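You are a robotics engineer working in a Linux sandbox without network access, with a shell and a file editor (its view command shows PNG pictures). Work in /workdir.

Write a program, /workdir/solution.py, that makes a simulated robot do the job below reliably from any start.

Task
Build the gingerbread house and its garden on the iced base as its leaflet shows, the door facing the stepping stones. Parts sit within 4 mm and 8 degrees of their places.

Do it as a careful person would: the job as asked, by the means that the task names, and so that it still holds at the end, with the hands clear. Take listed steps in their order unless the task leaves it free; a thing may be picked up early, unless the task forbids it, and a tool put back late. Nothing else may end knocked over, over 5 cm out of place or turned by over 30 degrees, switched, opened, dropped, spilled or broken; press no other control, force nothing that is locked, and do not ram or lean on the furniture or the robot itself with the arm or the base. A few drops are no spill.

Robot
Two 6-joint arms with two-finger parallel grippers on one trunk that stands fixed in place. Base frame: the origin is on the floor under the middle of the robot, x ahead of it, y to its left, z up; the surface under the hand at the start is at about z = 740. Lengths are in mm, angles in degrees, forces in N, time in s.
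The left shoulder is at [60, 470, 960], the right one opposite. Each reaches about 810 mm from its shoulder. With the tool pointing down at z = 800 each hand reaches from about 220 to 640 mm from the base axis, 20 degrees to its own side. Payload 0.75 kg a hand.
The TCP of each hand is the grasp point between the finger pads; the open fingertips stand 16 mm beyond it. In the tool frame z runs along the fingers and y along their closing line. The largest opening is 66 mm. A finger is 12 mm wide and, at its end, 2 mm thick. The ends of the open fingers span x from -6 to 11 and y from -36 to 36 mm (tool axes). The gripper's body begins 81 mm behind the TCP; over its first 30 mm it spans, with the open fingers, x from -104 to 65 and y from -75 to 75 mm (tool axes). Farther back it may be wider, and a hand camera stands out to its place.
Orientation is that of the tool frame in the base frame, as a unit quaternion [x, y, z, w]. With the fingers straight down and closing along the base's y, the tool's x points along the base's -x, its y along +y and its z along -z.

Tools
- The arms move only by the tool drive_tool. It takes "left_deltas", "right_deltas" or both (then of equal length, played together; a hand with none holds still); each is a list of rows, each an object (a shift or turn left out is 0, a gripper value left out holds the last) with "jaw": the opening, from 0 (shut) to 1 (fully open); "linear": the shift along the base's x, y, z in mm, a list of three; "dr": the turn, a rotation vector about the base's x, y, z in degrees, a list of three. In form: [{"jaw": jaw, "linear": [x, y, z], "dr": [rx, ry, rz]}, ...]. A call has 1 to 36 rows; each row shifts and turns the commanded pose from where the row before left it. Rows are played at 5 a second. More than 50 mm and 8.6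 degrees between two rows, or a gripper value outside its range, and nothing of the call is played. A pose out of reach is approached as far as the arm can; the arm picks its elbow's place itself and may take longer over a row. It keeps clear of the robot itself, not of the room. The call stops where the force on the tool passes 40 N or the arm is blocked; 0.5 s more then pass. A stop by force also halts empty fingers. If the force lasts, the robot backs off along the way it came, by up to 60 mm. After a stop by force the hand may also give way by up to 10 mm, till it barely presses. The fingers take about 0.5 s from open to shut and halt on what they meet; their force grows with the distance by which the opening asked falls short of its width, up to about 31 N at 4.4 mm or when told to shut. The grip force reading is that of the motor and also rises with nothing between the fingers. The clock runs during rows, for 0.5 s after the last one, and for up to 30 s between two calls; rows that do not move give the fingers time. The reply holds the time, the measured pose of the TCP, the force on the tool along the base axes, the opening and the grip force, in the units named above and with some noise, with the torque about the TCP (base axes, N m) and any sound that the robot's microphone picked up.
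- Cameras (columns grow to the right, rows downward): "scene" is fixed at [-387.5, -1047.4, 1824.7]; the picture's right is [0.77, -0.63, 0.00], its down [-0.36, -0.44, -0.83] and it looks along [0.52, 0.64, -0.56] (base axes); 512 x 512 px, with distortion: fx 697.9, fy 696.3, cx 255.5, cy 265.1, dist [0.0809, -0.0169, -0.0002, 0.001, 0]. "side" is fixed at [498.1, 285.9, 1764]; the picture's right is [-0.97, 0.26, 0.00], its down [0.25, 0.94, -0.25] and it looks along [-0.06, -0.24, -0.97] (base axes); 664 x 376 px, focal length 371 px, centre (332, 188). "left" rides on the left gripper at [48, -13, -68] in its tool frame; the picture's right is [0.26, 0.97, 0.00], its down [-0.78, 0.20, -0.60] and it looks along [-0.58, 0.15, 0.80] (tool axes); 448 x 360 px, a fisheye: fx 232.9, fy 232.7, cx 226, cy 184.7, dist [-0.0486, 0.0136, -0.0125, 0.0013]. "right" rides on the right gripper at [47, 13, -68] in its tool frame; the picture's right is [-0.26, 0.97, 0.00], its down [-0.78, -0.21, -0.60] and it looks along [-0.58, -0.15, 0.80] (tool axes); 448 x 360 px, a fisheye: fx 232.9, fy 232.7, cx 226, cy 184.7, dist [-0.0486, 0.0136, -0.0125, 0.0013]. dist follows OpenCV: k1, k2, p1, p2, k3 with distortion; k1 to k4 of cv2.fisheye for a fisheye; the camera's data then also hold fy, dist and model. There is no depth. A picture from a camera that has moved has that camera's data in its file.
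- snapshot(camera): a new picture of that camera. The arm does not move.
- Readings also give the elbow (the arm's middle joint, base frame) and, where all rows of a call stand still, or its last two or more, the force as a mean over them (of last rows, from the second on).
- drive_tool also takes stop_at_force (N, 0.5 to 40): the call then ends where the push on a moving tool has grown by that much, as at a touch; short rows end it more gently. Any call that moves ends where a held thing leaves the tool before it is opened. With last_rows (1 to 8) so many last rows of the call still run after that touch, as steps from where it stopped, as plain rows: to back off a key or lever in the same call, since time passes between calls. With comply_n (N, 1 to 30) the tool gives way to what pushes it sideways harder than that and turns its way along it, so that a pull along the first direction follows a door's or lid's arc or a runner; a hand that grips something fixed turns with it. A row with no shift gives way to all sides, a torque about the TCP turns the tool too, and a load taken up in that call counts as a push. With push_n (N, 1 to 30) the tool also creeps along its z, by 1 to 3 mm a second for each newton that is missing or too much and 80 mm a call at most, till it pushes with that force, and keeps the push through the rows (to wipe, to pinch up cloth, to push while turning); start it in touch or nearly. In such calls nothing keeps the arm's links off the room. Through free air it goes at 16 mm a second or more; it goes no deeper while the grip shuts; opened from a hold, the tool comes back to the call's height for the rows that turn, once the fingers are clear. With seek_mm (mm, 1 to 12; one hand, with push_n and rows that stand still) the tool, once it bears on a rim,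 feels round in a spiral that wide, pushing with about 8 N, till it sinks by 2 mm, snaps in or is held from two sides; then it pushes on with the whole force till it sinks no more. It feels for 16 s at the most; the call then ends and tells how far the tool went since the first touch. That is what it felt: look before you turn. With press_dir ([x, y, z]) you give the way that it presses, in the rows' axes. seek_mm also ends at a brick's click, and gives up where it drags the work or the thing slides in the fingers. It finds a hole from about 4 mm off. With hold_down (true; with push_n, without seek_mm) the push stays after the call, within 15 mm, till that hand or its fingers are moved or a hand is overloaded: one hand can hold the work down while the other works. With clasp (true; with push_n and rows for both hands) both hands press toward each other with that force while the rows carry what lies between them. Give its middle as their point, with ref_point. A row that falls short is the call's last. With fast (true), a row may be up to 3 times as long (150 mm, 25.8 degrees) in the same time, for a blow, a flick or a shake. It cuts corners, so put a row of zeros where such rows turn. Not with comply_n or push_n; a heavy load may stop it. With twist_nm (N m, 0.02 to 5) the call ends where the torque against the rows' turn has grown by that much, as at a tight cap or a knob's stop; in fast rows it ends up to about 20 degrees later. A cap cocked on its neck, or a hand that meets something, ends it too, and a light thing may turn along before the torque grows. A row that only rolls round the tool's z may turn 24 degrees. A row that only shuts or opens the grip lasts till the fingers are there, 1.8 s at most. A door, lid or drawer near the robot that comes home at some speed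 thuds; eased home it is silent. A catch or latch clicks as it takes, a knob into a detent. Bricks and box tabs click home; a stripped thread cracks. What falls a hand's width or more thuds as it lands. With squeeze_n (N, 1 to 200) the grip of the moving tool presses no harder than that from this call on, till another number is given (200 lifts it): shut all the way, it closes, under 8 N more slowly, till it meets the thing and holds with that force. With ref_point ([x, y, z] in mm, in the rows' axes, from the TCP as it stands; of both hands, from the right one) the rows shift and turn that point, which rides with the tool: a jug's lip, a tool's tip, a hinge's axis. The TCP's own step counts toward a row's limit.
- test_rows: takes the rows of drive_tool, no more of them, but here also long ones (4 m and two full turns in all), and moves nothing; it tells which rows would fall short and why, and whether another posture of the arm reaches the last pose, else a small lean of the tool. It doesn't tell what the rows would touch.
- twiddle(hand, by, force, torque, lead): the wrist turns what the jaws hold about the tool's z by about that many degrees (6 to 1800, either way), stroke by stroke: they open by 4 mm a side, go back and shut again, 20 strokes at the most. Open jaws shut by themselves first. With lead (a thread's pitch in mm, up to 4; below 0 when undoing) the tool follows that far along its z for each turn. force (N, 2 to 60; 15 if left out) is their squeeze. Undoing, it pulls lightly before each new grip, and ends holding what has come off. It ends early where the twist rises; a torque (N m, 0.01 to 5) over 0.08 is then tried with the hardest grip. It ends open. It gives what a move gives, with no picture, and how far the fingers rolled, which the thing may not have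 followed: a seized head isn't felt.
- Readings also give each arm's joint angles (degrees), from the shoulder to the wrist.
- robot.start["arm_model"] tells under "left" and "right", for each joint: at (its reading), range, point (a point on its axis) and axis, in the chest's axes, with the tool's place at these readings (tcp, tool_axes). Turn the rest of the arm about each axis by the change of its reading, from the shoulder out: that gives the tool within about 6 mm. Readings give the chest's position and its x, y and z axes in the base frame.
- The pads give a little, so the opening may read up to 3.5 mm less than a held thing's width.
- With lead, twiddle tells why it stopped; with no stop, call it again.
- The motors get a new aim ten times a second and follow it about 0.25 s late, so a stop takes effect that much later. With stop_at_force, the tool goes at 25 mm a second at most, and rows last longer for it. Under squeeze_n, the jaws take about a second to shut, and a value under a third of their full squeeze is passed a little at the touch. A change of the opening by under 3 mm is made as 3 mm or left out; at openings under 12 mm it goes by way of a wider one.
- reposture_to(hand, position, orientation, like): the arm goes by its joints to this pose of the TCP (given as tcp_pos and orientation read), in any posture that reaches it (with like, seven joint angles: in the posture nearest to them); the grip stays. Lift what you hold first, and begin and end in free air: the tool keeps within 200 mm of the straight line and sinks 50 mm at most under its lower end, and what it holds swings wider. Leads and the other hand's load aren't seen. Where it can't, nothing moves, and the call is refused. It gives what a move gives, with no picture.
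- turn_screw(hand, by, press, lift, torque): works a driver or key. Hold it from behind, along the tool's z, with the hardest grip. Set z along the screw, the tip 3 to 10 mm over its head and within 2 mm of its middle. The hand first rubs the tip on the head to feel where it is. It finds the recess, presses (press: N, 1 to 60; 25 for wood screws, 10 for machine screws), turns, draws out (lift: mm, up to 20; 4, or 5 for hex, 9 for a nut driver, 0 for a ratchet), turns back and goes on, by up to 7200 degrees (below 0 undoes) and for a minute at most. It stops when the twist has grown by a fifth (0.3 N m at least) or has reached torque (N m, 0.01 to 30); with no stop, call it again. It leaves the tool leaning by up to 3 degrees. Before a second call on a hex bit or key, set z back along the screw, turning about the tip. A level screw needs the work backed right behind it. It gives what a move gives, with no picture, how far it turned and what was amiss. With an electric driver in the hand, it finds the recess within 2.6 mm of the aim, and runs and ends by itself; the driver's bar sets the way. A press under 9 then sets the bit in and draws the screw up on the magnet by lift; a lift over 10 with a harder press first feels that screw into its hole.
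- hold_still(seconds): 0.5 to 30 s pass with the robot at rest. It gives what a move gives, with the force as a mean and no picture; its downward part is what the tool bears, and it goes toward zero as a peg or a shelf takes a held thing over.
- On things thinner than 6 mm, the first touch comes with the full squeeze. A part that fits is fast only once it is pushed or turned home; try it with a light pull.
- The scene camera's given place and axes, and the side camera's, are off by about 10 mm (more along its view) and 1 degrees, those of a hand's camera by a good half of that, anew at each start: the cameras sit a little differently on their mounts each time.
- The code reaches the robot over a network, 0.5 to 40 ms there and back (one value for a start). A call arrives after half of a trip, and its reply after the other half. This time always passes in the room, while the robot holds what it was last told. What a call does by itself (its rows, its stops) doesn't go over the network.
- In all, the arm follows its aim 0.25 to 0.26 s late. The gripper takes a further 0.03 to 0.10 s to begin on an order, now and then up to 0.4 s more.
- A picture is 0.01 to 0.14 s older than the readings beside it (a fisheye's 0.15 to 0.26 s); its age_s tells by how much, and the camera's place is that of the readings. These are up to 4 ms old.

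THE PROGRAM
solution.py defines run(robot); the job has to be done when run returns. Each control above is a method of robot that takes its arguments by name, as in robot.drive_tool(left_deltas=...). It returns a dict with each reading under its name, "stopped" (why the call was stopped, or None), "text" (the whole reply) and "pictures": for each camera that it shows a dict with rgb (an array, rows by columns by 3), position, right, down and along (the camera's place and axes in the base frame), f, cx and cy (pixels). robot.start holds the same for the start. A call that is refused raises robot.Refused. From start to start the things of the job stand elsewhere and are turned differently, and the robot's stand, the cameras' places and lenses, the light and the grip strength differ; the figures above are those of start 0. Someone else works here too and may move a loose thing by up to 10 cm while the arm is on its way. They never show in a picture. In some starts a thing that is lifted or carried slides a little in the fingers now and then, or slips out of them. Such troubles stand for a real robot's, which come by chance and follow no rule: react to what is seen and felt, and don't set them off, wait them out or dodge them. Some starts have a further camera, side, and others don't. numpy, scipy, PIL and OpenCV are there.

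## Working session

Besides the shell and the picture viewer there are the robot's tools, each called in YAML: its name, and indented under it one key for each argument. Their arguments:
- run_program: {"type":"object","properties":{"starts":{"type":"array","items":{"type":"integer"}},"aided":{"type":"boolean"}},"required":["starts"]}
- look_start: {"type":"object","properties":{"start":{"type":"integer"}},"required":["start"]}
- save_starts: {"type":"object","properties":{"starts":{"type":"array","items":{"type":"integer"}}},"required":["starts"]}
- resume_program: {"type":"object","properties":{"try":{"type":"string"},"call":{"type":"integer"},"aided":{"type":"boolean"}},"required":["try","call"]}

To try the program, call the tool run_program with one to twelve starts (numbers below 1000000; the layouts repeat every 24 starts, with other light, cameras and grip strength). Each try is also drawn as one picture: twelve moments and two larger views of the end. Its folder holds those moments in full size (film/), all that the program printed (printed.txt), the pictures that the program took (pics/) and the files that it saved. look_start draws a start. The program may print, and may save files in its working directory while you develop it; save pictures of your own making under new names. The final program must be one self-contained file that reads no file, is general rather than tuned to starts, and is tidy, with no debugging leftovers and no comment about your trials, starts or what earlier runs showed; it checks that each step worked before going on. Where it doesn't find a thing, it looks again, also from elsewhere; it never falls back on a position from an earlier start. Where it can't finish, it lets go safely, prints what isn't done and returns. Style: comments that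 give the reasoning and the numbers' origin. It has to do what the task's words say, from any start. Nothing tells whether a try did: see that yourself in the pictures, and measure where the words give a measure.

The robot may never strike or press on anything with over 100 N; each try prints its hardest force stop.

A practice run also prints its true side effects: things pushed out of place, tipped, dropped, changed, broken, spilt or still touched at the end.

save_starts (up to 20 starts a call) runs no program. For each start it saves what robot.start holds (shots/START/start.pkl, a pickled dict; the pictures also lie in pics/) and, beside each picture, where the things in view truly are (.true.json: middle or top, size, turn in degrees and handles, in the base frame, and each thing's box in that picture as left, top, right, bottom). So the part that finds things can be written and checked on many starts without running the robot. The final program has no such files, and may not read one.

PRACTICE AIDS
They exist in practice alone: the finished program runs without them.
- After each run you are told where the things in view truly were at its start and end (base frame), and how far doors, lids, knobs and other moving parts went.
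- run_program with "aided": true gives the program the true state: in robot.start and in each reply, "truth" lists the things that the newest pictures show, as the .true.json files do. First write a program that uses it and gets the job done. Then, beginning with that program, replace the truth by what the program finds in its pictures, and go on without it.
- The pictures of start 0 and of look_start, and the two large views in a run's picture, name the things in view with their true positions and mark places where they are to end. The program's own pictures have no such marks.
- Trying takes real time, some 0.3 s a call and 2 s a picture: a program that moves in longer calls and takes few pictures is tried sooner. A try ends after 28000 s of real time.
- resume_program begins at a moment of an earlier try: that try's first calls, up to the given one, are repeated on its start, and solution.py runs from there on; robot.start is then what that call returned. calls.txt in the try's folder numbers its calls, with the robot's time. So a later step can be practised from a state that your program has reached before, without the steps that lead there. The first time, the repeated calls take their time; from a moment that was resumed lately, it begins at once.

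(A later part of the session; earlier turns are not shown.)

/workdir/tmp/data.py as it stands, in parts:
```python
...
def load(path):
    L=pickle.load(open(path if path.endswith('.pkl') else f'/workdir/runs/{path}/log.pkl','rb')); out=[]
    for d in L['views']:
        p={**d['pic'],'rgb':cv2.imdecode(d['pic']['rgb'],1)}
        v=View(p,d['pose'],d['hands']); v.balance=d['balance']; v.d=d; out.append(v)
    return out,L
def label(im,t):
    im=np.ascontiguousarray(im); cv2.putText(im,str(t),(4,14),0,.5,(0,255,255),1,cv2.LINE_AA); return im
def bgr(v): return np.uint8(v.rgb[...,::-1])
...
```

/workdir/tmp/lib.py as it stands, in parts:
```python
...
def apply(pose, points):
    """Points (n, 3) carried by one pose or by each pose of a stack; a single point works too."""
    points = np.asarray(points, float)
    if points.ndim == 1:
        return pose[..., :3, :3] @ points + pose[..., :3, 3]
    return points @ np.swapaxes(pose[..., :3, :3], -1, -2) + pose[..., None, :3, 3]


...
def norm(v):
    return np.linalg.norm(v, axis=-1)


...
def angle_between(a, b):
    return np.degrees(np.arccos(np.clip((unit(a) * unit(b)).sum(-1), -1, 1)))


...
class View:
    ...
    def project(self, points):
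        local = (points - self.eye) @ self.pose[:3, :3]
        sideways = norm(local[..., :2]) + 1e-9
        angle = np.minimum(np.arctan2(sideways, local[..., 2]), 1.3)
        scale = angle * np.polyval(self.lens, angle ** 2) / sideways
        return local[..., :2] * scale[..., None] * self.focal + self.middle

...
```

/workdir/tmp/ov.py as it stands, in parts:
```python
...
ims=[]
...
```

```bash
cd /workdir; cat tmp/nt.sh; for k in 112 114; do echo == $k; grep -v "aim\|confirm" runs/032_start$k/note.txt | cut -c1-150 | awk 'NR>2' | head -150; done
```

```text
#!/bin/bash
# nt.sh RUN_startK from to : condensed note
grep -v '\]     aim' /workdir/runs/$1/note.txt | awk -v a=${2:-0} -v b=${3:-9999} '{l=$0; sub(/^\[ */,"",l); split(l,f,/[ \]]+/); if(f[3]>=a&&f[3]<=b) print}' | sed -E 's/^\[ *[0-9]+ +([0-9]+) +([0-9]+)\]/\1 v\2/; s/ +/ /g; s/\[ /[/g; s/ \]/]/g; s/\.( |\])/\1/g' | cut -c1-${W:-170}
== 112
[ 579  246  32] find_holder rack [422. 181. 747.] 5
[ 593  254  33] inspect lollipop [ 419. -164.  747.]m1.00 n81 [-0.2 -0.2  0.   0.5 -0.6 -0.4]
[ 597  258  34]   pregrasp m0.85 n92 [-0.   0.2  0.1  1.9 -0.2  0.4]
[ 603  268  34]   closed 21.2/23 force 4.6 [ 0.2 -0.7 -0.6  0.1  0.   0.1]
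[ 608  272  35]   gauge v1 try4 m0.30 n40 [-0.1  0.   0.2 -0.5 -0.7 -0. ] 
[ 608  272  35] pick True lollipop [ 419. -163.  772.] right tilt 2 gap 21.2 slack 34
[ 618  281  36]   gauge v1 try0 m0.30 n39 [-0.6 -0.2  1.6  0.2 -0.6 -1.4] 
[ 625  291  36] put_down [ 410. -278.  751.]
[ 638  298  37] inspect lollipop [ 302. -169.  747.]m1.00 n81 [-0.3  0.3  0.  -2.  -1.9  0.8]
[ 644  304  38]   pregrasp m0.98 n93 [ 0.5 -0.3  0.  -1.4 -1.7  0.3]
[ 650  315  38]   closed 21.2/23 force 4.3 [-0.4  0.1  0.2 -0.1  0.  -0.1]
[ 654  318  39]   gauge v1 try0 m0.25 n37 [-0.2 -0.4  0.7 -0.6 -0.7  0.6] 
[ 654  318  39] pick True lollipop [ 302. -169.  771.] right tilt 5 gap 21.2 slack 41
[ 662  324  40]   gauge v1 try1 m0.25 n38 [-0.1 -0.2  0.5  1.5 -6.3  0.1] 
[ 668  334  40] put_down [ 568. -358.  751.]
[ 678  340  41] inspect stem [ 462. -252.  763.]m0.84 n64 [ 0.1  0.4  0.3 -1.3 -1.4 -0.4]
[ 683  348  42]   pregrasp m0.79 n80 [-0.4 -1.6  0.2 -1.1  0.6 -0.1]
[ 690  359  42]   closed 18.0/18 force 2.8 [ 0.6 -1.   0.2  0.2  0.3  0.1]
[ 693  362  43]   gauge v1 try0 m0.50 n66 [-1.1 -0.3  0.9 -1.9 -1.5  2.2] 
[ 693  362  43] pick True stem [ 461. -256.  786.] right tilt 49 gap 18.0 slack 33
[ 698  366  44]   gauge v1 try0 m0.82 n66 [-0.  -0.3 -0.  -2.2 -0.9  2.4] 
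[ 705  376  44] put_down [ 360. -273.  740.]
[ 734  405  45] drag base [326. -91. 749.] [-300.   20.   -0.]
[ 772  460  51] find_holder base [333. -89. 749.] -96
[ 778  466  52] inspect stem [ 361. -271.  762.]m0.71 n74 [ 0.6  1.3  0.5 -0.2 -1.   0.5]
[ 783  473  53]   pregrasp m0.55 n70 [-0.5 -0.4  0.3  0.7 -0.1  0.3]
[ 788  483  53]   closed 17.6/18 force 4.9 [0.9 0.2 0.4 0.  0.1 0.2]
[ 792  486  54]   gauge v1 try0 m0.66 n52 [-1.6 -0.   0.2  0.3  1.7  0. ] 
[ 792  486  54] pick True stem [ 361. -271.  787.] right tilt 9 gap 17.6 slack 45
[ 799  494  55]   gauge v1 try0 m0.71 n51 [ 0.1  0.2  0.1  0.1  0.4 -0. ] 
[ 811  504  57]   gauge v2 try0 m0.71 n107 [ 0.4  0.2 -0.8  0.2 -1.2  0.1] 
[ 811  504  57] lower stem right tilt 8 slack 43
[ 820  511  59]   gauge v2 try0 m0.83 n81 [ 0.1  0.2  0.   0.5 -0.5  0.1] AT [-0.4 -0.1 10.3 -0.  -0.5  0.3]
[ 827  516  61]   gauge v2 try0 m0.79 n57 [-0.1  0.2 -0.9  0.7  0.8  0.1] AT [-0.1 -0.5 -0.3 -0.7  0.6  0.1]
[ 833  522  63] verify SEATED stem [ 282. -127.  766.]m0.54 n127 [ 1.7  2.5  0.7  0.4 -0.1  0.2]
[ 842  529  64] inspect lollipop [ 411. -299.  748.]m1.00 n80 [ 1.  -1.3  0.   0.2 -0.4 -0.5]
[ 848  534  65]   pregrasp m0.95 n90 [-0.1  0.6  0.1 -0.8 -0.3  0.2]
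[ 854  544  65]   closed 20.9/23 force 4.9 [ 0.9  0.  -0.1 -0.1 -0.   0.2]
[ 858  547  66]   gauge v1 try0 m0.92 n71 [-0.2  0.2 -0.1  1.4 -0.   0.3] 
[ 858  547  66] pick True lollipop [ 410. -299.  770.] right tilt 25 gap 20.9 slack 33
[ 872  560  67]   gauge v1 try0 m0.71 n74 [-0.4 -0.7  1.5  0.9 -2.4  1. ] 
[ 883  570  69]   gauge v2 try0 m0.52 n80 [-0.6 -0.2  0.9  0.7 -6.5  0.1] 
[ 883  570  69] lower lollipop right tilt 52 slack 32
[ 892  579  71]   gauge v2 try0 m0.67 n78 [-0.5  0.7  0.6  1.4 -0.6 -0.8] AT [ 1.5  0.2 11.7 -0.5  1.4 -0.6]
[ 899  583  73]   gauge v2 try0 m0.55 n73 [-0.9 -0.7  0.1 -1.2  2.3  0.9] AT [-0.4 -2.5 11.2  2.1 -1.2  0.4]
[ 906  588  75]   gauge v2 try0 m0.65 n78 [ 0.7 -0.3 -0.9 -0.4  2.3  0.7] 
[ 906  588  75] lower lollipop right tilt 45 slack 32
[ 915  598  77]   gauge v2 try0 m0.67 n76 [-0.5 -0.  -0.6 -0.3  1.9  0.3] AT [ 0.2 -1.1 12.6  1.7 -0.5 -0. ]
[ 923  603  79]   gauge v2 try0 m0.59 n77 [ 0.6  0.1  0.3  0.5 -1.1  0.2] 
[ 923  603  79] lower lollipop right tilt 50 slack 31
[ 934  612  81]   gauge v2 try2 m0.65 n81 [-0.2  0.   0.3  0.2  0.6  0. ] AT [-0.9 -1.2 12.6 -5.   0.1 -1.2]
[ 954  618  83]   gauge v2 try1 m0.37 n58 [ 0.1  0.  -0.1  1.1 -0.5 -0.1] 
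[ 954  618  83] lower lollipop right tilt 51 slack 32
[ 968  633  85]   gauge v2 try0 m0.69 n67 [-0.2  0.3 -2.3  0.4  2.3  0.7] AT [-0.7 -0.7 13.8  0.9  1.7 -0.9]
[ 975  638  87]   gauge v2 try0 m0.61 n69 [ 0.2  0.3  0.2  0.7 -3.  -0.7] 
[ 975  638  87] lower lollipop right tilt 56 slack 30
[ 983  646  89]   gauge v2 try0 m0.69 n72 [-0.4 -0.4 -0.4  0.7 -2.1  0.3] AT [ 0.9 -0.4 13.6 -1.  -2.  -0.8]
[ 989  651  91]   gauge v2 try0 m0.60 n70 [ 0.3  0.1  0.6  0.7  0.1 -0. ] 
[ 989  651  91] lower lollipop right tilt 55 slack 31
[ 997  659  93]   gauge v2 try0 m0.67 n66 [-0.3  0.1 -1.2  0.9  2.2  0.9] AT [-0.4 -0.6 13.4  0.8  1.8 -1.4]
[1003  664  95]   gauge v2 try0 m0.74 n69 [ 0.1  0.3  0.5  1.7 -0.4  0.1] 
[1003  664  95] lower lollipop right tilt 53 slack 31
[1012  672  97]   gauge v2 try0 m0.72 n68 [-0.7 -0.  -0.5  0.3  2.6  0.8] AT [ 3.5 -2.2 13.5  0.5  2.2 -0.5]
[1018  677  99]   gauge v2 try0 m0.71 n69 [0.5 0.3 0.2 0.5 0.  0.3] 
[1018  677  99] lower lollipop right tilt 55 slack 34
[1029  689 101]   gauge v2 try0 m0.73 n71 [-0.4 -0.7  0.3  0.   2.7  1.1] AT [ 1.2 -0.9 13.3  1.3  2.  -0.6]
[1035  694 103]   gauge v2 try0 m0.77 n74 [0.4 0.3 0.4 0.6 0.6 0.1] 
[1035  694 103] lower lollipop right tilt 58 slack 36
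[1045  702 105]   gauge v2 try0 m0.69 n72 [-1.6 -0.5  0.5  0.2  1.7  1. ] AT [ 1.8 -2.2 13.7  0.8  1.4 -0.8]
[1052  707 107]   gauge v2 try2 m0.89 n71 [ 0.1  0.  -0.1  0.3  2.1 -0.2] 
[1052  707 107] lower lollipop right tilt 61 slack 32
[1063  717 109]   gauge v2 try1 m0.69 n70 [ 0.1  0.1 -1.7  2.8  2.5  1.6] AT [ 1.3  0.3 13.7  0.4  0.6 -0.2]
[1070  722 111]   gauge v2 try0 m0.81 n71 [-0.  -0.6 -0.4 -0.1  3.1  0. ] 
[1070  722 111] lower lollipop right tilt 63 slack 31
[1079  730 113]   gauge v2 try0 m0.71 n71 [-0.3  0.8  0.9  0.1  3.9  0.8] AT [ 1.2  0.6 13.4  0.4  3.6 -0.5]
[1085  735 115] sight_base m0.89 n165 [-0.4  0.1  0.1] | m0.00 n6 [ 0.2  0.5 -0.3] | m0.91 n158 [-0.   0.2  0.4]
[1085  735 115]   gauge v2 try0 m0.71 n67 [-0.  -0.5  0.4  0.2  4.6  1. ] 
[1111  751 116]   gauge v1 try0 m0.76 n64 [ 0.5  0.  -0.8 -1.4  2.6  3.3] 
[1118  761 116] put_down [ 460. -243.  751.]
[1125  766 117] inspect lollipop [ 460. -223.  748.]m1.00 n77 [-0.1 -0.1  0.   1.3  1.2 -1.1]
[1130  771 118]   pregrasp m0.80 n91 [ 0.8 -0.   0.   0.1  1.5 -0.3]
[1135  781 118]   closed 20.9/23 force 4.6 [ 0.4  1.  -0.1 -0.2  0.1 -0.2]
[1139  784 119]   gauge v1 try0 m0.73 n72 [ 0.1  0.3 -0.4 -0.4 -0.6 -0.6] 
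[1139  784 119] pick True lollipop [ 462. -223.  772.] right tilt 26 gap 20.9 slack 36
[1150  794 120]   gauge v1 try0 m0.57 n79 [ 0.  -0.6  2.9  3.1 -1.9 -1.6] 
[1157  801 122]   gauge v2 try0 m0.67 n79 [ 0.3 -0.2  0.3  1.  -1.9 -0.8] 
[1157  801 122] lower lollipop right tilt 53 slack 33
[1166  809 124]   gauge v2 try0 m0.69 n81 [-1.1 -0.3 -0.8 -0.5 -0.   0.6] AT [-0.1 -0.4 12.8  0.7 -0.1  0. ]
[1172  815 126]   gauge v2 try0 m0.63 n80 [ 0.2  0.1  0.3  0.7 -1.  -0.7] 
[1172  815 126] lower lollipop right tilt 51 slack 33
[1182  824 128]   gauge v2 try1 m0.65 n80 [-0.   0.  -0.9  1.7  2.1  1.5] AT [-0.5 -1.1 13.2 -0.3  3.6 -2.4]
[1188  829 130]   gauge v2 try0 m0.84 n70 [-0.4  0.2  0.3  0.2  0.6 -0.3] 
[1188  829 130] lower lollipop right tilt 50 slack 32
[1196  837 132]   gauge v2 try0 m0.62 n62 [-0.9  0.1  1.1  0.8  1.5 -0.7] AT [ 1.3  0.2 10.3 -1.   1.5 -0.1]
[1201  841 134]   gauge v2 try0 m0.67 n56 [-0.1  0.2  0.2  0.8  0.2 -1. ] AT [-1.8  0.9  4.7 -1.2  0.6 -0.1]
[1207  844 136]   gauge v2 try1 m0.67 n47 [-0.2 -0.2 -0.4  0.5  2.4  0.4] AT [-2.4 -0.5 -0.1  0.3  0.2 -0.4]
[1213  852 138] verify SEATED lollipop [291.   1. 776.]m0.62 n141 [ 0.8 -3.9 -0.   5.3  1.5 -0.1]
[1220  859 139] inspect lollipop [ 587. -346.  748.]m1.00 n78 [ 2.3  1.5  0.1 -0.1 -0.4 -1.1]
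[1225  865 140]   pregrasp m0.76 n90 [-0.8 -1.4  0.   0.4 -0.7  0.5]
[1231  876 140]   closed 21.2/23 force 4.1 [ 0.5 -0.8  0.6  0.1  0.2  0.1]
[1234  879 141]   gauge v1 try0 m0.80 n79 [ 0.   0.3 -1.3 -3.6 -0.2  1.6] 
[1234  879 141] pick True lollipop [ 588. -348.  772.] right tilt 36 gap 21.2 slack 19
[1243  887 142]   gauge v1 try0 m0.77 n79 [-0.1 -0.1  0.4  0.1 -0.2 -0.2] 
[1255  898 144]   gauge v2 try1 m0.72 n81 [-0.   0.1 -0.3 -2.9 -6.  -0.7] 
[1255  898 144] lower lollipop right tilt 57 slack 36
[1264  906 146]   gauge v2 try0 m0.66 n81 [-0.3  0.1  0.  -0.   1.   1.7] AT [-1.7 -2.4 12.3  1.1 -1.2 -0.5]
[1270  910 148]   gauge v2 try0 m0.73 n81 [-1.1  0.4  0.4 -0.7  0.8  0.7] AT [-1.5 -4.8 11.6 -0.3 -1.2  0.1]
[1276  916 150]   gauge v2 try0 m0.82 n80 [ 0.3 -0.5  0.   0.4  0.3  0. ] 
[1276  916 150] lower lollipop right tilt 52 slack 36
[1285  924 152]   gauge v2 try0 m0.79 n81 [-0.5  0.1  0.4 -1.5 -1.3 -1. ] AT [-0.5 -1.8 12.4 -2.4 -0.1  0.1]
[1292  929 154]   gauge v2 try0 m0.76 n80 [ 0.3 -0.1 -0.4  0.5  0.4  0.1] 
[1292  929 154] lower lollipop right tilt 52 slack 37
[1301  937 156]   gauge v2 try0 m0.81 n78 [-0.4 -0.   0.5  0.9  1.7  1.4] AT [-1.6 -1.7 12.1  2.  -0.4 -0.3]
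[1307  940 158]   gauge v2 try0 m0.86 n69 [-0.7  0.5  0.9 -1.8 -0.6 -0.4] AT [-1.7 -4.9 11.  -2.5 -0.7  0.2]
[1314  946 160]   gauge v2 try0 m0.67 n80 [ 0.2 -0.5 -0.5 -1.4 -1.6 -0.7] 
[1314  946 160] lower lollipop right tilt 53 slack 37
[1324  955 162]   gauge v2 try0 m0.95 n67 [-0.4 -0.1  0.4 -0.5 -0.4 -0.5] AT [-1.  -1.6 10.9 -0.9  0.2  0.2]
[1331  958 164]   gauge v2 try0 m0.94 n64 [-0.8  0.2  0.1  0.1  0.5  0. ] AT [-1.1 -3.1  9.8 -0.1 -0.   0.2]
[1339  964 166]   gauge v2 try0 m0.83 n78 [ 0.3 -0.3  0.1  3.6  4.   2.2] 
[1339  964 166] lower lollipop right tilt 48 slack 39
[1349  972 168]   gauge v2 try0 m0.66 n74 [-0.   0.4 -0.1  1.5  1.6  1. ] AT [ 1.2 -0.5 11.7  2.2 -0.1 -0.3]
[1355  976 170]   gauge v2 try0 m0.85 n68 [-1.7 -0.1  1.4 -2.5 -1.1  0.7] AT [ 0.1 -4.4 10.  -2.4 -2.  -0.1]
[1361  981 172]   gauge v2 try0 m0.79 n79 [ 0.3 -0.4  0.1  1.4  3.   1. ] 
[1361  981 172] lower lollipop right tilt 56 slack 37
[1370  989 174]   gauge v2 try3 m0.75 n71 [ 0.   0.1 -0.4 -0.9 -5.2  0.3] AT [-2.  -0.9  9.8 -1.1 -0.3 -0.5]
[1377  993 176]   gauge v2 try3 m0.59 n65 [-0.5  0.3  0.2  8.9 -8.4  9.1] AT [-1.9 -2.3  8.5 -0.7 -0.   0.7]
[1384  998 178]   gauge v2 try2 m0.71 n74 [ 0.1 -0.  -0.2  1.9  0.5 -1.9] 
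[1384  998 178] lower lollipop right tilt 55 slack 39
[1393 1008 180]   gauge v2 try0 m0.61 n68 [-0.4  0.1 -0.1  0.4  1.  -0.1] AT [ 0.9 -1.3 11.6  1.2  0.2  0.7]
[1396 1010 180] STOP stopped in row 7 (right hand): the held thing left the tool; the commanded pose is now the measured one
[1396 1011 180] step TROUBLE the right hand has lost its load [('step', 2642), ('build_in', 2607), ('seat', 2369), ('lower', 2318), ('glide', 1022), (
[1430 1065 190] follow base [333. -89. 749.]m0.92 n1065 [-0.9  0.4  0.5 -0.   0.   0.1]
[1431 1065 190] follow rack [422. 181. 747.]m0.84 n915 [ 0.2  0.3 -0.4 -0.   0.   0. ]
[1432 1065 190] follow block [ 484. -388.  750.]m0.71 n871 [ 0.2 -0.1  0.5 -0.  -0.   0.1]
[1446 1086 194] sight_base m0.83 n1100 [-0.7  0.5  0.4] | m0.93 n269 [-0.8  0.3  0.8] | m0.93 n283 [0.1 0.5 0.4] | m0.96 n270 [ 0.2 -0.1  0.1] | m0.94
[1446 1086 194] verify SEATED lollipop [290.   2. 776.]m0.74 n270 [ 1.1 -3.9  0.   6.5  1.7  0.4]
[1446 1086 194] verify SEATED stem [ 281. -126.  766.]m0.69 n240 [ 0.2  0.8  0.1  0.   0.  -0.2]
[1446 1086 194] review done
[1489 1123 198] take_stock missing []
[1497 1132 199] inspect lollipop [286. -74. 761.]m0.81 n58 [-0.   0.3 -0.3 -2.   3.2 -0.7]
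[1506 1144 200]   pregrasp m0.81 n71 [ 0.1  0.2  0.3 -0.8 -0.8  1.5]
[1511 1155 200]   closed 20.9/23 force 4.7 [-1.2  0.1  0.4  0.1 -0.3 -0.1]
[1515 1158 201]   gauge v1 try0 m0.80 n80 [ 1.   0.   0.5  1.3 -0.7 -1.2] 
[1515 1158 201] pick True lollipop [286. -75. 780.] right tilt 16 gap 20.5 slack 22
[1523 1166 202]   gauge v1 try0 m0.75 n78 [-0.4 -0.   0.4 -0.4  1.1  0.2] 
[1531 1174 204]   gauge v2 try0 m0.61 n79 [ 0.2  0.1 -0.3 -0.7 -2.  -0.9] 
[1531 1174 204] lower lollipop right tilt 55 slack 30
[1544 1182 206]   gauge v2 try0 m0.70 n68 [-0.4 -0.2  0.2  0.   1.6  0.1] AT [-0.8 -0.3  9.5  1.7 -0.6 -0.1]
[1550 1186 208]   gauge v2 try0 m0.75 n59 [ 0.4  0.1 -0.4 -0.2  1.9  0.4] AT [ 0.6  0.9  6.   1.8 -0.8  0.1]
[1556 1190 210]   gauge v2 try0 m0.82 n50 [-0.3 -0.  -1.  -0.3  1.3  0.6] AT [-0.2  0.4  0.1  0.9 -1.1 -0.3]
== 114
[ 660  281  35] find_holder rack [359. 102. 749.] 4
[ 672  287  36] inspect stem [ 346. -393.  763.]m0.71 n62 [-0.   0.   0.1 -0.1  0.2 -0.1]
[ 676  292  37]   pregrasp m0.66 n68 [-0.3 -0.3  0.1 -0.1  0.3  0.1]
[ 682  302  37]   closed 17.8/18 force 5.1 [-0.8 -0.2  0.2  0.1  0.  -0. ]
[ 685  305  38]   gauge v1 try0 m0.66 n52 [ 0.2 -0.2  0.3  0.6 -0.2  0.1] 
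[ 685  305  38] pick True stem [ 348. -394.  786.] right tilt 11 gap 17.8 slack 43
[ 693  312  39]   gauge v1 try0 m0.70 n51 [-0.5 -0.1  0.4  0.5  0.1  0.1] 
[ 702  321  41] sight_base m0.78 n391 [-0.7  1.8 -1.3] | m0.99 n143 [ 1.8  0.5 -0.5] | m0.97 n250 [-0.1 -0.1 -1.5]
[ 702  321  41]   gauge v2 try0 m0.84 n115 [ 2.4 -1.  -1.   0.5 -1.1  0.2] 
[ 702  321  41] lower stem right tilt 10 slack 35
[ 710  329  43] sight_base m0.78 n363 [ 0.3  0.2 -1.5] | m0.99 n128 [ 1.8  0.6 -0.6] | m0.98 n237 [-0.1 -0.1 -1.7]
[ 710  329  43]   gauge v2 try0 m0.77 n102 [ 0.1 -1.2  0.1  0.5  0.3  0.1] AT [ 0.  -0.4 11.2 -0.2  0.5 -0.1]
[ 716  333  45] sight_base m0.78 n350 [-0.1  0.1 -1.5] | m0.99 n120 [ 2.   0.6 -0.7] | m0.98 n231 [-0.1 -0.1 -1.7]
[ 716  333  45]   gauge v2 try0 m0.76 n92 [-0.1 -1.2 -0.   0.7 -0.9  0.1] AT [-0.5  0.4 -0.   0.2 -0.8  0. ]
[ 722  340  47] sight_base m0.77 n401 [-0.1  0.1 -1.4] | m1.00 n165 [ 2.   0.6 -0.3] | m0.97 n239 [-0.1 -0.  -1.7]
[ 723  340  47] verify SEATED stem [ 484. -210.  767.]m0.65 n121 [ 0.7  0.7 -0.1 -3.1 -2.  -1.5]
[ 731  349  48] inspect lollipop [362. -74. 747.]m0.94 n73 [ 0.3  0.5  0.  -1.4 -1.1 -0.7]
[ 740  360  49]   pregrasp m0.89 n80 [-0.3 -0.2  0.  -1.9  2.2 -0. ]
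[ 747  371  49]   closed 20.8/23 force 7.1 [ 1.1  0.7  0.4  0.   0.1 -0.1]
[ 750  374  50]   gauge v1 try0 m1.00 n71 [-0.9 -0.1 -0.9  0.5 -0.4  0.5] 
[ 750  374  50] pick True lollipop [360. -75. 771.] left tilt 23 gap 20.8 slack 18
[ 758  381  51] sight_base m0.89 n154 [-1.1 -1.9 -0.6] | m0.88 n156 [ 0.3  0.4 -1. ]
[ 759  381  51]   gauge v1 try0 m0.79 n69 [-0.4 -0.4 -2.  -1.3 -1.8  0.9] 
[ 772  391  53] sight_base m0.72 n362 [ 2.7 -0.6 -1.4] | m0.89 n167 [-0.2 -1.7 -1.3] | m1.00 n181 [ 0.9 -0.3 -0. ]
[ 772  391  53]   gauge v2 try0 m0.72 n69 [-0.5  0.1  0.1 -0.2  1.1  0.1] 
[ 772  391  53] lower lollipop left tilt 58 slack 17
[ 782  400  55] sight_base m0.55 n326 [-0.4 -0.7 -0.4] | m0.75 n149 [-1.3 -1.5 -1.3] | m0.98 n180 [ 0.2 -0.   0. ]
[ 782  400  55]   gauge v2 try0 m0.88 n71 [-1.6 -0.1  2.3  0.7  2.7 -0.8] AT [-0.9 -3.9 14.2  2.5  0.5 -0. ]
[ 788  405  57] sight_base m0.72 n343 [ 0.2  0.8 -1.4] | m0.87 n154 [-0.2 -1.9 -1.4] | m0.99 n182 [ 1.  -0.3 -0. ]
[ 788  405  57]   gauge v2 try0 m0.70 n70 [-0.7  1.6  0.9 -0.5 -0.3 -0.5] 
[ 788  405  57] lower lollipop left tilt 60 slack 16
[ 796  414  59] sight_base m0.63 n278 [-0.2 -1.   0. ] | m0.67 n113 [-1.3 -1.6 -1.3] | m0.96 n178 [ 0.1 -0.   0.2]
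[ 797  414  59]   gauge v2 try0 m0.81 n62 [-0.2 -1.2  0.3 -0.2 -0.8  0.4] AT [-0.5  0.1  9.  -0.9 -0.1  0.1]
[ 802  417  61] sight_base m0.67 n264 [-0.1  0.   0. ] | m0.65 n93 [-1.2 -1.5 -1.1] | m0.96 n178 [0.1 0.  0.2]
[ 802  417  61]   gauge v2 try0 m0.84 n58 [ 0.7 -0.2 -0.8  0.  -0.6 -0.5] AT [ 0.4  2.1  3.5 -0.1  0.5  0.4]
[ 807  421  63] sight_base m0.69 n254 [ 0.  -0.1  0. ] | m0.64 n88 [-1.5 -1.7 -1.3] | m0.96 n178 [0.  0.  0.2]
[ 808  421  63]   gauge v2 try0 m0.81 n52 [-0.5  0.   0.4  0.4  0.6  0.2] AT [-0.2  0.   0.3  0.8  0.1 -0.3]
[ 814  428  65] sight_base m0.69 n317 [ 0.4  1.  -1.4] | m0.88 n147 [-0.5 -1.6 -1.4] | m0.96 n179 [ 0.9 -0.4  0.2]
[ 815  428  65] verify SEATED lollipop [482. -85. 776.]m0.68 n139 [-3.3  2.2  0.2 -1.6 -3.3  0.2]
[ 821  434  66] inspect lollipop [ 663. -260.  749.]m0.90 n80 [ 1.1  0.6  0.1 -1.  -1.  -0.8]
[ 826  440  67]   pregrasp m0.83 n80 [-1.4 -2.   0.  -0.3  0.3 -3. ]
[ 833  452  67]   closed 20.8/23 force 6.1 [-0.4  0.8 -0.   0.  -0.1  0.2]
[ 837  455  68]   gauge v1 try0 m0.88 n66 [ 0.3 -0.4  0.7 -1.6 -2.9  0.5] 
[ 837  455  68] pick True lollipop [ 660. -260.  766.] right tilt 28 gap 20.8 slack 13
[ 868  475  69]   gauge v1 try0 m0.85 n66 [ 0.5  0.4 -0.6  0.7  2.2  1.4] 
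[ 875  484  69] put_down [343. -93. 751.]
[ 884  492  70] inspect lollipop [ 359. -103.  747.]m1.00 n75 [-1.6 -1.6  0.   1.4  0.2  5.5]
[ 891  499  71]   pregrasp m0.91 n87 [-0.5 -0.1  0.   0.2 -1.6  0.2]
[ 897  510  71]   closed 20.5/23 force 5.5 [ 1.3 -0.6 -0.8 -0.1 -0.1  0.1]
[ 901  513  72]   gauge v1 try0 m0.91 n67 [-0.7  0.2  1.3  0.3 -0.1  1.4] 
[ 901  513  72] pick True lollipop [ 359. -104.  772.] right tilt 25 gap 20.5 slack 33
[ 910  522  73] sight_base m0.83 n145 [-1.8 -1.3 -0.4] | m0.97 n145 [-0.2  0.6 -0.8]
[ 910  522  73]   gauge v1 try0 m0.64 n71 [-1.5 -1.4  0.3  0.5  2.6  0.6] 
[ 920  531  75]   gauge v2 try4 m0.84 n80 [-0.1 -0.   0.2  1.2  1.1 -0.5] 
[ 928  537  76]   gauge v1 try0 m0.73 n78 [ 1.3 -0.3 -1.3 -0.1 -0.5  0. ] 
[ 936  543  78]   gauge v2 try0 m0.77 n78 [-0.2  0.2 -0.5 -0.1 -0.9 -0. ] 
[ 936  543  78] lower lollipop right tilt 35 slack 39
[ 945  551  80]   gauge v2 try0 m0.86 n67 [-0.2  0.2  0.9 -0.  -0.3 -0.1] AT [ 0.2 -0.5  9.6 -0.1  0.1 -0.1]
[ 950  555  82]   gauge v2 try0 m0.77 n66 [-0.3  0.2  0.5  0.4  0.  -0.3] AT [ 0.8 -2.7  9.1 -0.4  0.3 -0.1]
[ 957  560  84]   gauge v2 try3 m0.87 n80 [ 0.6 -0.1 -1.4  2.   2.2  4. ] 
[ 957  560  84] lower lollipop right tilt 34 slack 38
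[ 967  569  86]   gauge v2 try0 m0.61 n69 [-0.3  0.1  0.4  0.4 -1.6 -0.3] AT [ 1.3 -0.7 10.6 -1.7  0.1  0.2]
[ 972  573  88]   gauge v2 try0 m0.69 n68 [-0.2  0.1 -0.  -0.9 -0.3  0.6] AT [-0.1 -2.5  8.6 -0.3 -1.2 -0.3]
[ 980  578  90]   gauge v2 try3 m0.59 n73 [ 0.2  0.  -0.4  4.6  6.9 -1.1] 
[ 980  578  90] lower lollipop right tilt 34 slack 35
[ 989  587  92]   gauge v2 try0 m0.81 n62 [ 0.4  0.3 -0.3  0.  -0.6 -0.2] AT [-1.8 -0.1 10.2 -0.7  0.2 -0. ]
[ 994  591  94]   gauge v2 try0 m0.77 n56 [ 0.   0.1  0.1 -0.  -0.5  0.2] AT [-0.8  0.5  5.6 -0.5 -0.  -0.3]
[ 998  595  96]   gauge v2 try0 m0.67 n50 [ 0.   0.  -0.3 -0.  -0.9  0.4] AT [-0.7 -1.1 -0.2 -1.  -0.3 -0.6]
[1022  617 101] verify UNSEATED lollipop [ 479. -161.  786.]m0.00 n86 [-0.   0.   0.  -0.  -1.3 -1.6]
[1062  674 111] follow base [ 532. -170.  750.]m0.82 n1317 [ 0.1 -0.6  0.6 -0.   0.  -0.2]
[1062  674 111] follow rack [359. 102. 749.]m0.55 n727 [-0.5 -1.1 -1.   0.   0.  -1.4]
[1063  674 111] follow block [ 447. -443.  750.]m0.59 n834 [ 0.3 -0.2  0.7 -0.   0.  -0.1]
[1082  700 116] verify SEATED lollipop [481. -86. 776.]m0.87 n122 [-4.   1.5  0.7 -0.2 -4.8 -0.4]
[1083  700 116] verify SEATED stem [ 486. -214.  767.]m0.56 n248 [-0.3  1.  -0.  -0.1  0.1 -0. ]
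[1083  700 116] review done
[1153  746 121] take_stock missing []
[1157  750 122] inspect lollipop [ 465. -156.  763.]m0.97 n76 [-0.   0.1 -1.   0.9  0.6  0.4]
[1161  756 123]   pregrasp m0.72 n86 [-0.6 -0.3  0.3 -0.1  1.3 -0.5]
[1167  766 123]   closed 20.5/23 force 5.6 [ 0.4 -0.2  0.2 -0.  -0.1  0.2]
[1170  769 124]   gauge v1 try0 m0.91 n65 [ 0.1  0.  -1.8 -0.4 -1.6  1.4] 
[1170  769 124] pick True lollipop [ 463. -157.  785.] right tilt 25 gap 20.5 slack 13
[1181  781 125] sight_base m0.87 n160 [-1.7  1.3 -0.4] | m0.87 n164 [ 0.5  0.1 -1. ]
[1181  781 125]   gauge v1 try0 m0.85 n64 [-0.8  0.2  0.6  0.4  0.6  0.7] 
[1191  791 127] sight_base m0.65 n432 [ 2.   0.4 -0.6] | m0.76 n157 [ 0.8 -2.1 -0.9] | m0.89 n271 [-0.3  0.  -0.8]
[1191  791 127]   gauge v2 try0 m0.86 n68 [ 0.2  1.8  1.3  0.6 -0.1  0.5] 
[1191  791 127] lower lollipop right tilt 59 slack 16
[1200  800 129] sight_base m0.69 n366 [ 0.2  0.6 -0.5] | m0.64 n138 [ 0.8 -2.  -1. ] | m0.89 n247 [ 0.1  0.  -0.7]
[1200  800 129]   gauge v2 try0 m0.80 n61 [-0.1  0.  -0.2 -0.8  0.4  1.1] AT [-1.6 -0.7  8.6  0.4 -1.2  0.3]
[1205  803 131] sight_base m0.67 n368 [-0.1 -0.1 -0.5] | m0.61 n128 [ 0.9 -1.9 -0.9] | m0.89 n243 [ 0.   0.  -0.7]
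[1205  803 131]   gauge v2 try0 m0.81 n58 [ 0.3 -0.1  0.  -0.9  0.7  1.8] AT [-1.3 -0.9  5.   0.7 -1.9 -0.3]
[1210  807 133] sight_base m0.68 n342 [-0.1  0.1 -0.5] | m0.54 n113 [ 0.7 -1.8 -1. ] | m0.89 n235 [ 0.1  0.1 -0.8]
[1210  807 133]   gauge v2 try0 m0.76 n53 [-0.2 -0.1  0.  -0.3  0.9  1.7] AT [-1.5 -0.8 -1.2  1.2 -1.3 -0.4]
[1216  814 135] sight_base m0.67 n396 [-0.2 -0.1 -0.4] | m0.73 n139 [ 1.1 -1.8 -0.9] | m0.88 n261 [-0.   0.  -0.7]
[1216  814 135] verify SEATED lollipop [ 481. -170.  776.]m0.64 n140 [-2.5  1.6 -0.6 -1.7 -2.8  0. ]
[1221  821 136] inspect cap [ 426. -511.  768.]m0.79 n24 [ 0.1  0.4 -0.2 -0.   0.1 -0. ]
[1226  829 137]   pregrasp m0.85 n28 [ 0.  -0.4  0.2 -0.1 -0.2  0.1]
[1232  841 137]   closed 27.7/28 force 3.7 [-1.3 -0.2 -0.5 -0.  -0.2  0.1]
[1236  844 138]   gauge v1 try0 m0.83 n24 [ 1.7 -0.  -0.8 -0.9  0.3  0.2] 
[1236  844 138] pick True cap [ 426. -511.  793.] right tilt 1 gap 27.7 slack 36
[1242  851 139]   gauge v1 try0 m0.87 n24 [ 0.1 -0.3 -0.6 -1.1 -0.4  0.7] 
[1251  859 141]   gauge v2 try0 m0.66 n50 [-0.9 -0.3  0.3  3.5 -3.5 -0.1] 
[1251  859 141] lower cap right tilt 2 slack 33
[1258  867 143]   gauge v2 try0 m0.65 n33 [ 0.4  0.2  0.7  0.6 -6.   0.1] AT [ 0.9 -1.2  3.4 -0.9 -5.9 -0.3]
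[1265  871 145]   gauge v2 try0 m0.61 n31 [ 1.   0.5 -1.2 -1.6 -1.  -0.2] AT [ 0.2 -0.7 -0.   1.2 -1.1 -0.1]
[1271  878 147] verify SEATED cap [ 485. -212.  788.]m0.82 n55 [ 0.7  0.5  0.4 -0.1  0.2 -0.4]
[1305  906 148] drag rack [517. 103. 749.] [156.68   2.18  -0.  ]
[1314  915 150] find_holder rack [514. 103. 750.] 2
[1327  932 154] verify SEATED cap [ 485. -214.  788.]m0.87 n138 [ 1.   0.3  0.2  0.2 -0.2  0.8]
[1328  932 154] verify SEATED lollipop [ 480. -173.  776.]m0.55 n243 [-3.7  1.4  0.1 -5.7 -1.5  1. ]
[1328  932 154] verify SEATED lollipop [481. -86. 776.]m0.65 n241 [-3.7  1.3  0.1 -0.5 -3.7 -0.2]
[1328  932 154] verify SEATED stem [ 485. -214.  767.]m0.81 n75 [ 0.5  0.   0.5 -0.1  0.   0. ]
[1328  932 154] review done
[1334  941 154] TODO []
[1334  941 154] end; waited 823 cpu 153 calls 656
```

```bash
cd /workdir/tmp; cat zm.py ov.py; cat > tip.py <<'E'
"tip.py RUN from to : zoom at the nearest lollipop hole in each view, with the model's tip"
from data import *
import sys
V,L=load(sys.argv[1]); ims=[]
for i in range(int(sys.argv[2]),int(sys.argv[3])):
    v=V[i]; T=v.d['things']; base=[t[1] for t in T if t[0]=='base'][0]
    w=V[min(i+2,len(V)-1)].d['things']
    held=[t[1] for t in w if t[0]=='lollipop' and t[3]] or [t[1] for t in T if t[0]=='lollipop' and t[3]]
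    if not held: continue
    holes=apply(base,[[x,-52,18] for x in(-85,2)]); h=holes[norm(holes-held[0][:3,3]).argmin()]
    P=h+[0,0,8]; r=int(24*233/norm(v.eye-P)); k=220/(2*r)
    p=v.project(P[None])[0]; im=cv2.resize(cv2.getRectSubPix(bgr(v),(2*r,2*r),(float(p[0]),float(p[1]))),(220,220),interpolation=cv2.INTER_CUBIC)
    ims.append(label(im,'%d %s e%.0f'%(i,v.d['arm'][0],90-angle_between(v.eye-h,Z))))
while len(ims)%8: ims.append(0*ims[0])
cv2.imwrite('a.png',np.vstack([np.hstack(ims[i:i+8]) for i in range(0,len(ims),8)]))
E
python3 tip.py 032_start112 67 107
```

```text
"zm.py RUN zoom radius x,y,z(base frame)|held|kind views.. : raw and overlaid close-ups"
from sv import *
V,L=load(sys.argv[1]); k=float(sys.argv[2]); r=int(sys.argv[3]); what=sys.argv[4]; top=[];bot=[]
for i in map(int,sys.argv[5:]):
    v=V[i]; T=[(Thing(a,p),h) for a,p,_,h in v.d['things']]
    if what=='held': P=([t.centre for t,h in T if h] or [apply(v.pose@inverse(v.d['mount']),[0,0,45])])[0]
    elif ',' in what: P=apply([t.pose for t,h in T if t.kind=='base'][0],[float(a) for a in what.split(',')])
    else: P=min([t.centre for t,h in T if t.kind.replace(' ','_')==what],key=lambda c:angle_between(c-v.eye,v.pose[:3,2]))
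    im=cv2.resize(bgr(v),None,fx=k,fy=k,interpolation=cv2.INTER_CUBIC)
    top.append(label(crop(v,im,P,k,r),'%d %s'%(i,v.d['arm']))); bot.append(crop(v,overlay(v,k),P,k,r))
n=max(1,1400//(2*r)); ims=[]
for j in range(0,len(top),n):
    a,b=top[j:j+n],bot[j:j+n]; pad=[top[0]*0]*(min(n,len(top))-len(a)); ims+=a+pad+b+pad
sheet(ims,min(n,len(top)))
"ov.py RUN:view,view RUN:view.. : overlays of whole views"
from sv import *
ims=[]
for a in sys.argv[1:]:
    r,ids=a.split(':'); V,L=load(r)
    for i in map(int,ids.split(',')): ims.append(label(overlay(V[i],1.5 if sum(x.count(',')+1 for x in sys.argv[1:])<=4 else 1),'%s %d %s'%(r,i,V[i].d['arm'])))
sheet(ims,2 if len(ims)<=4 else 3)
```

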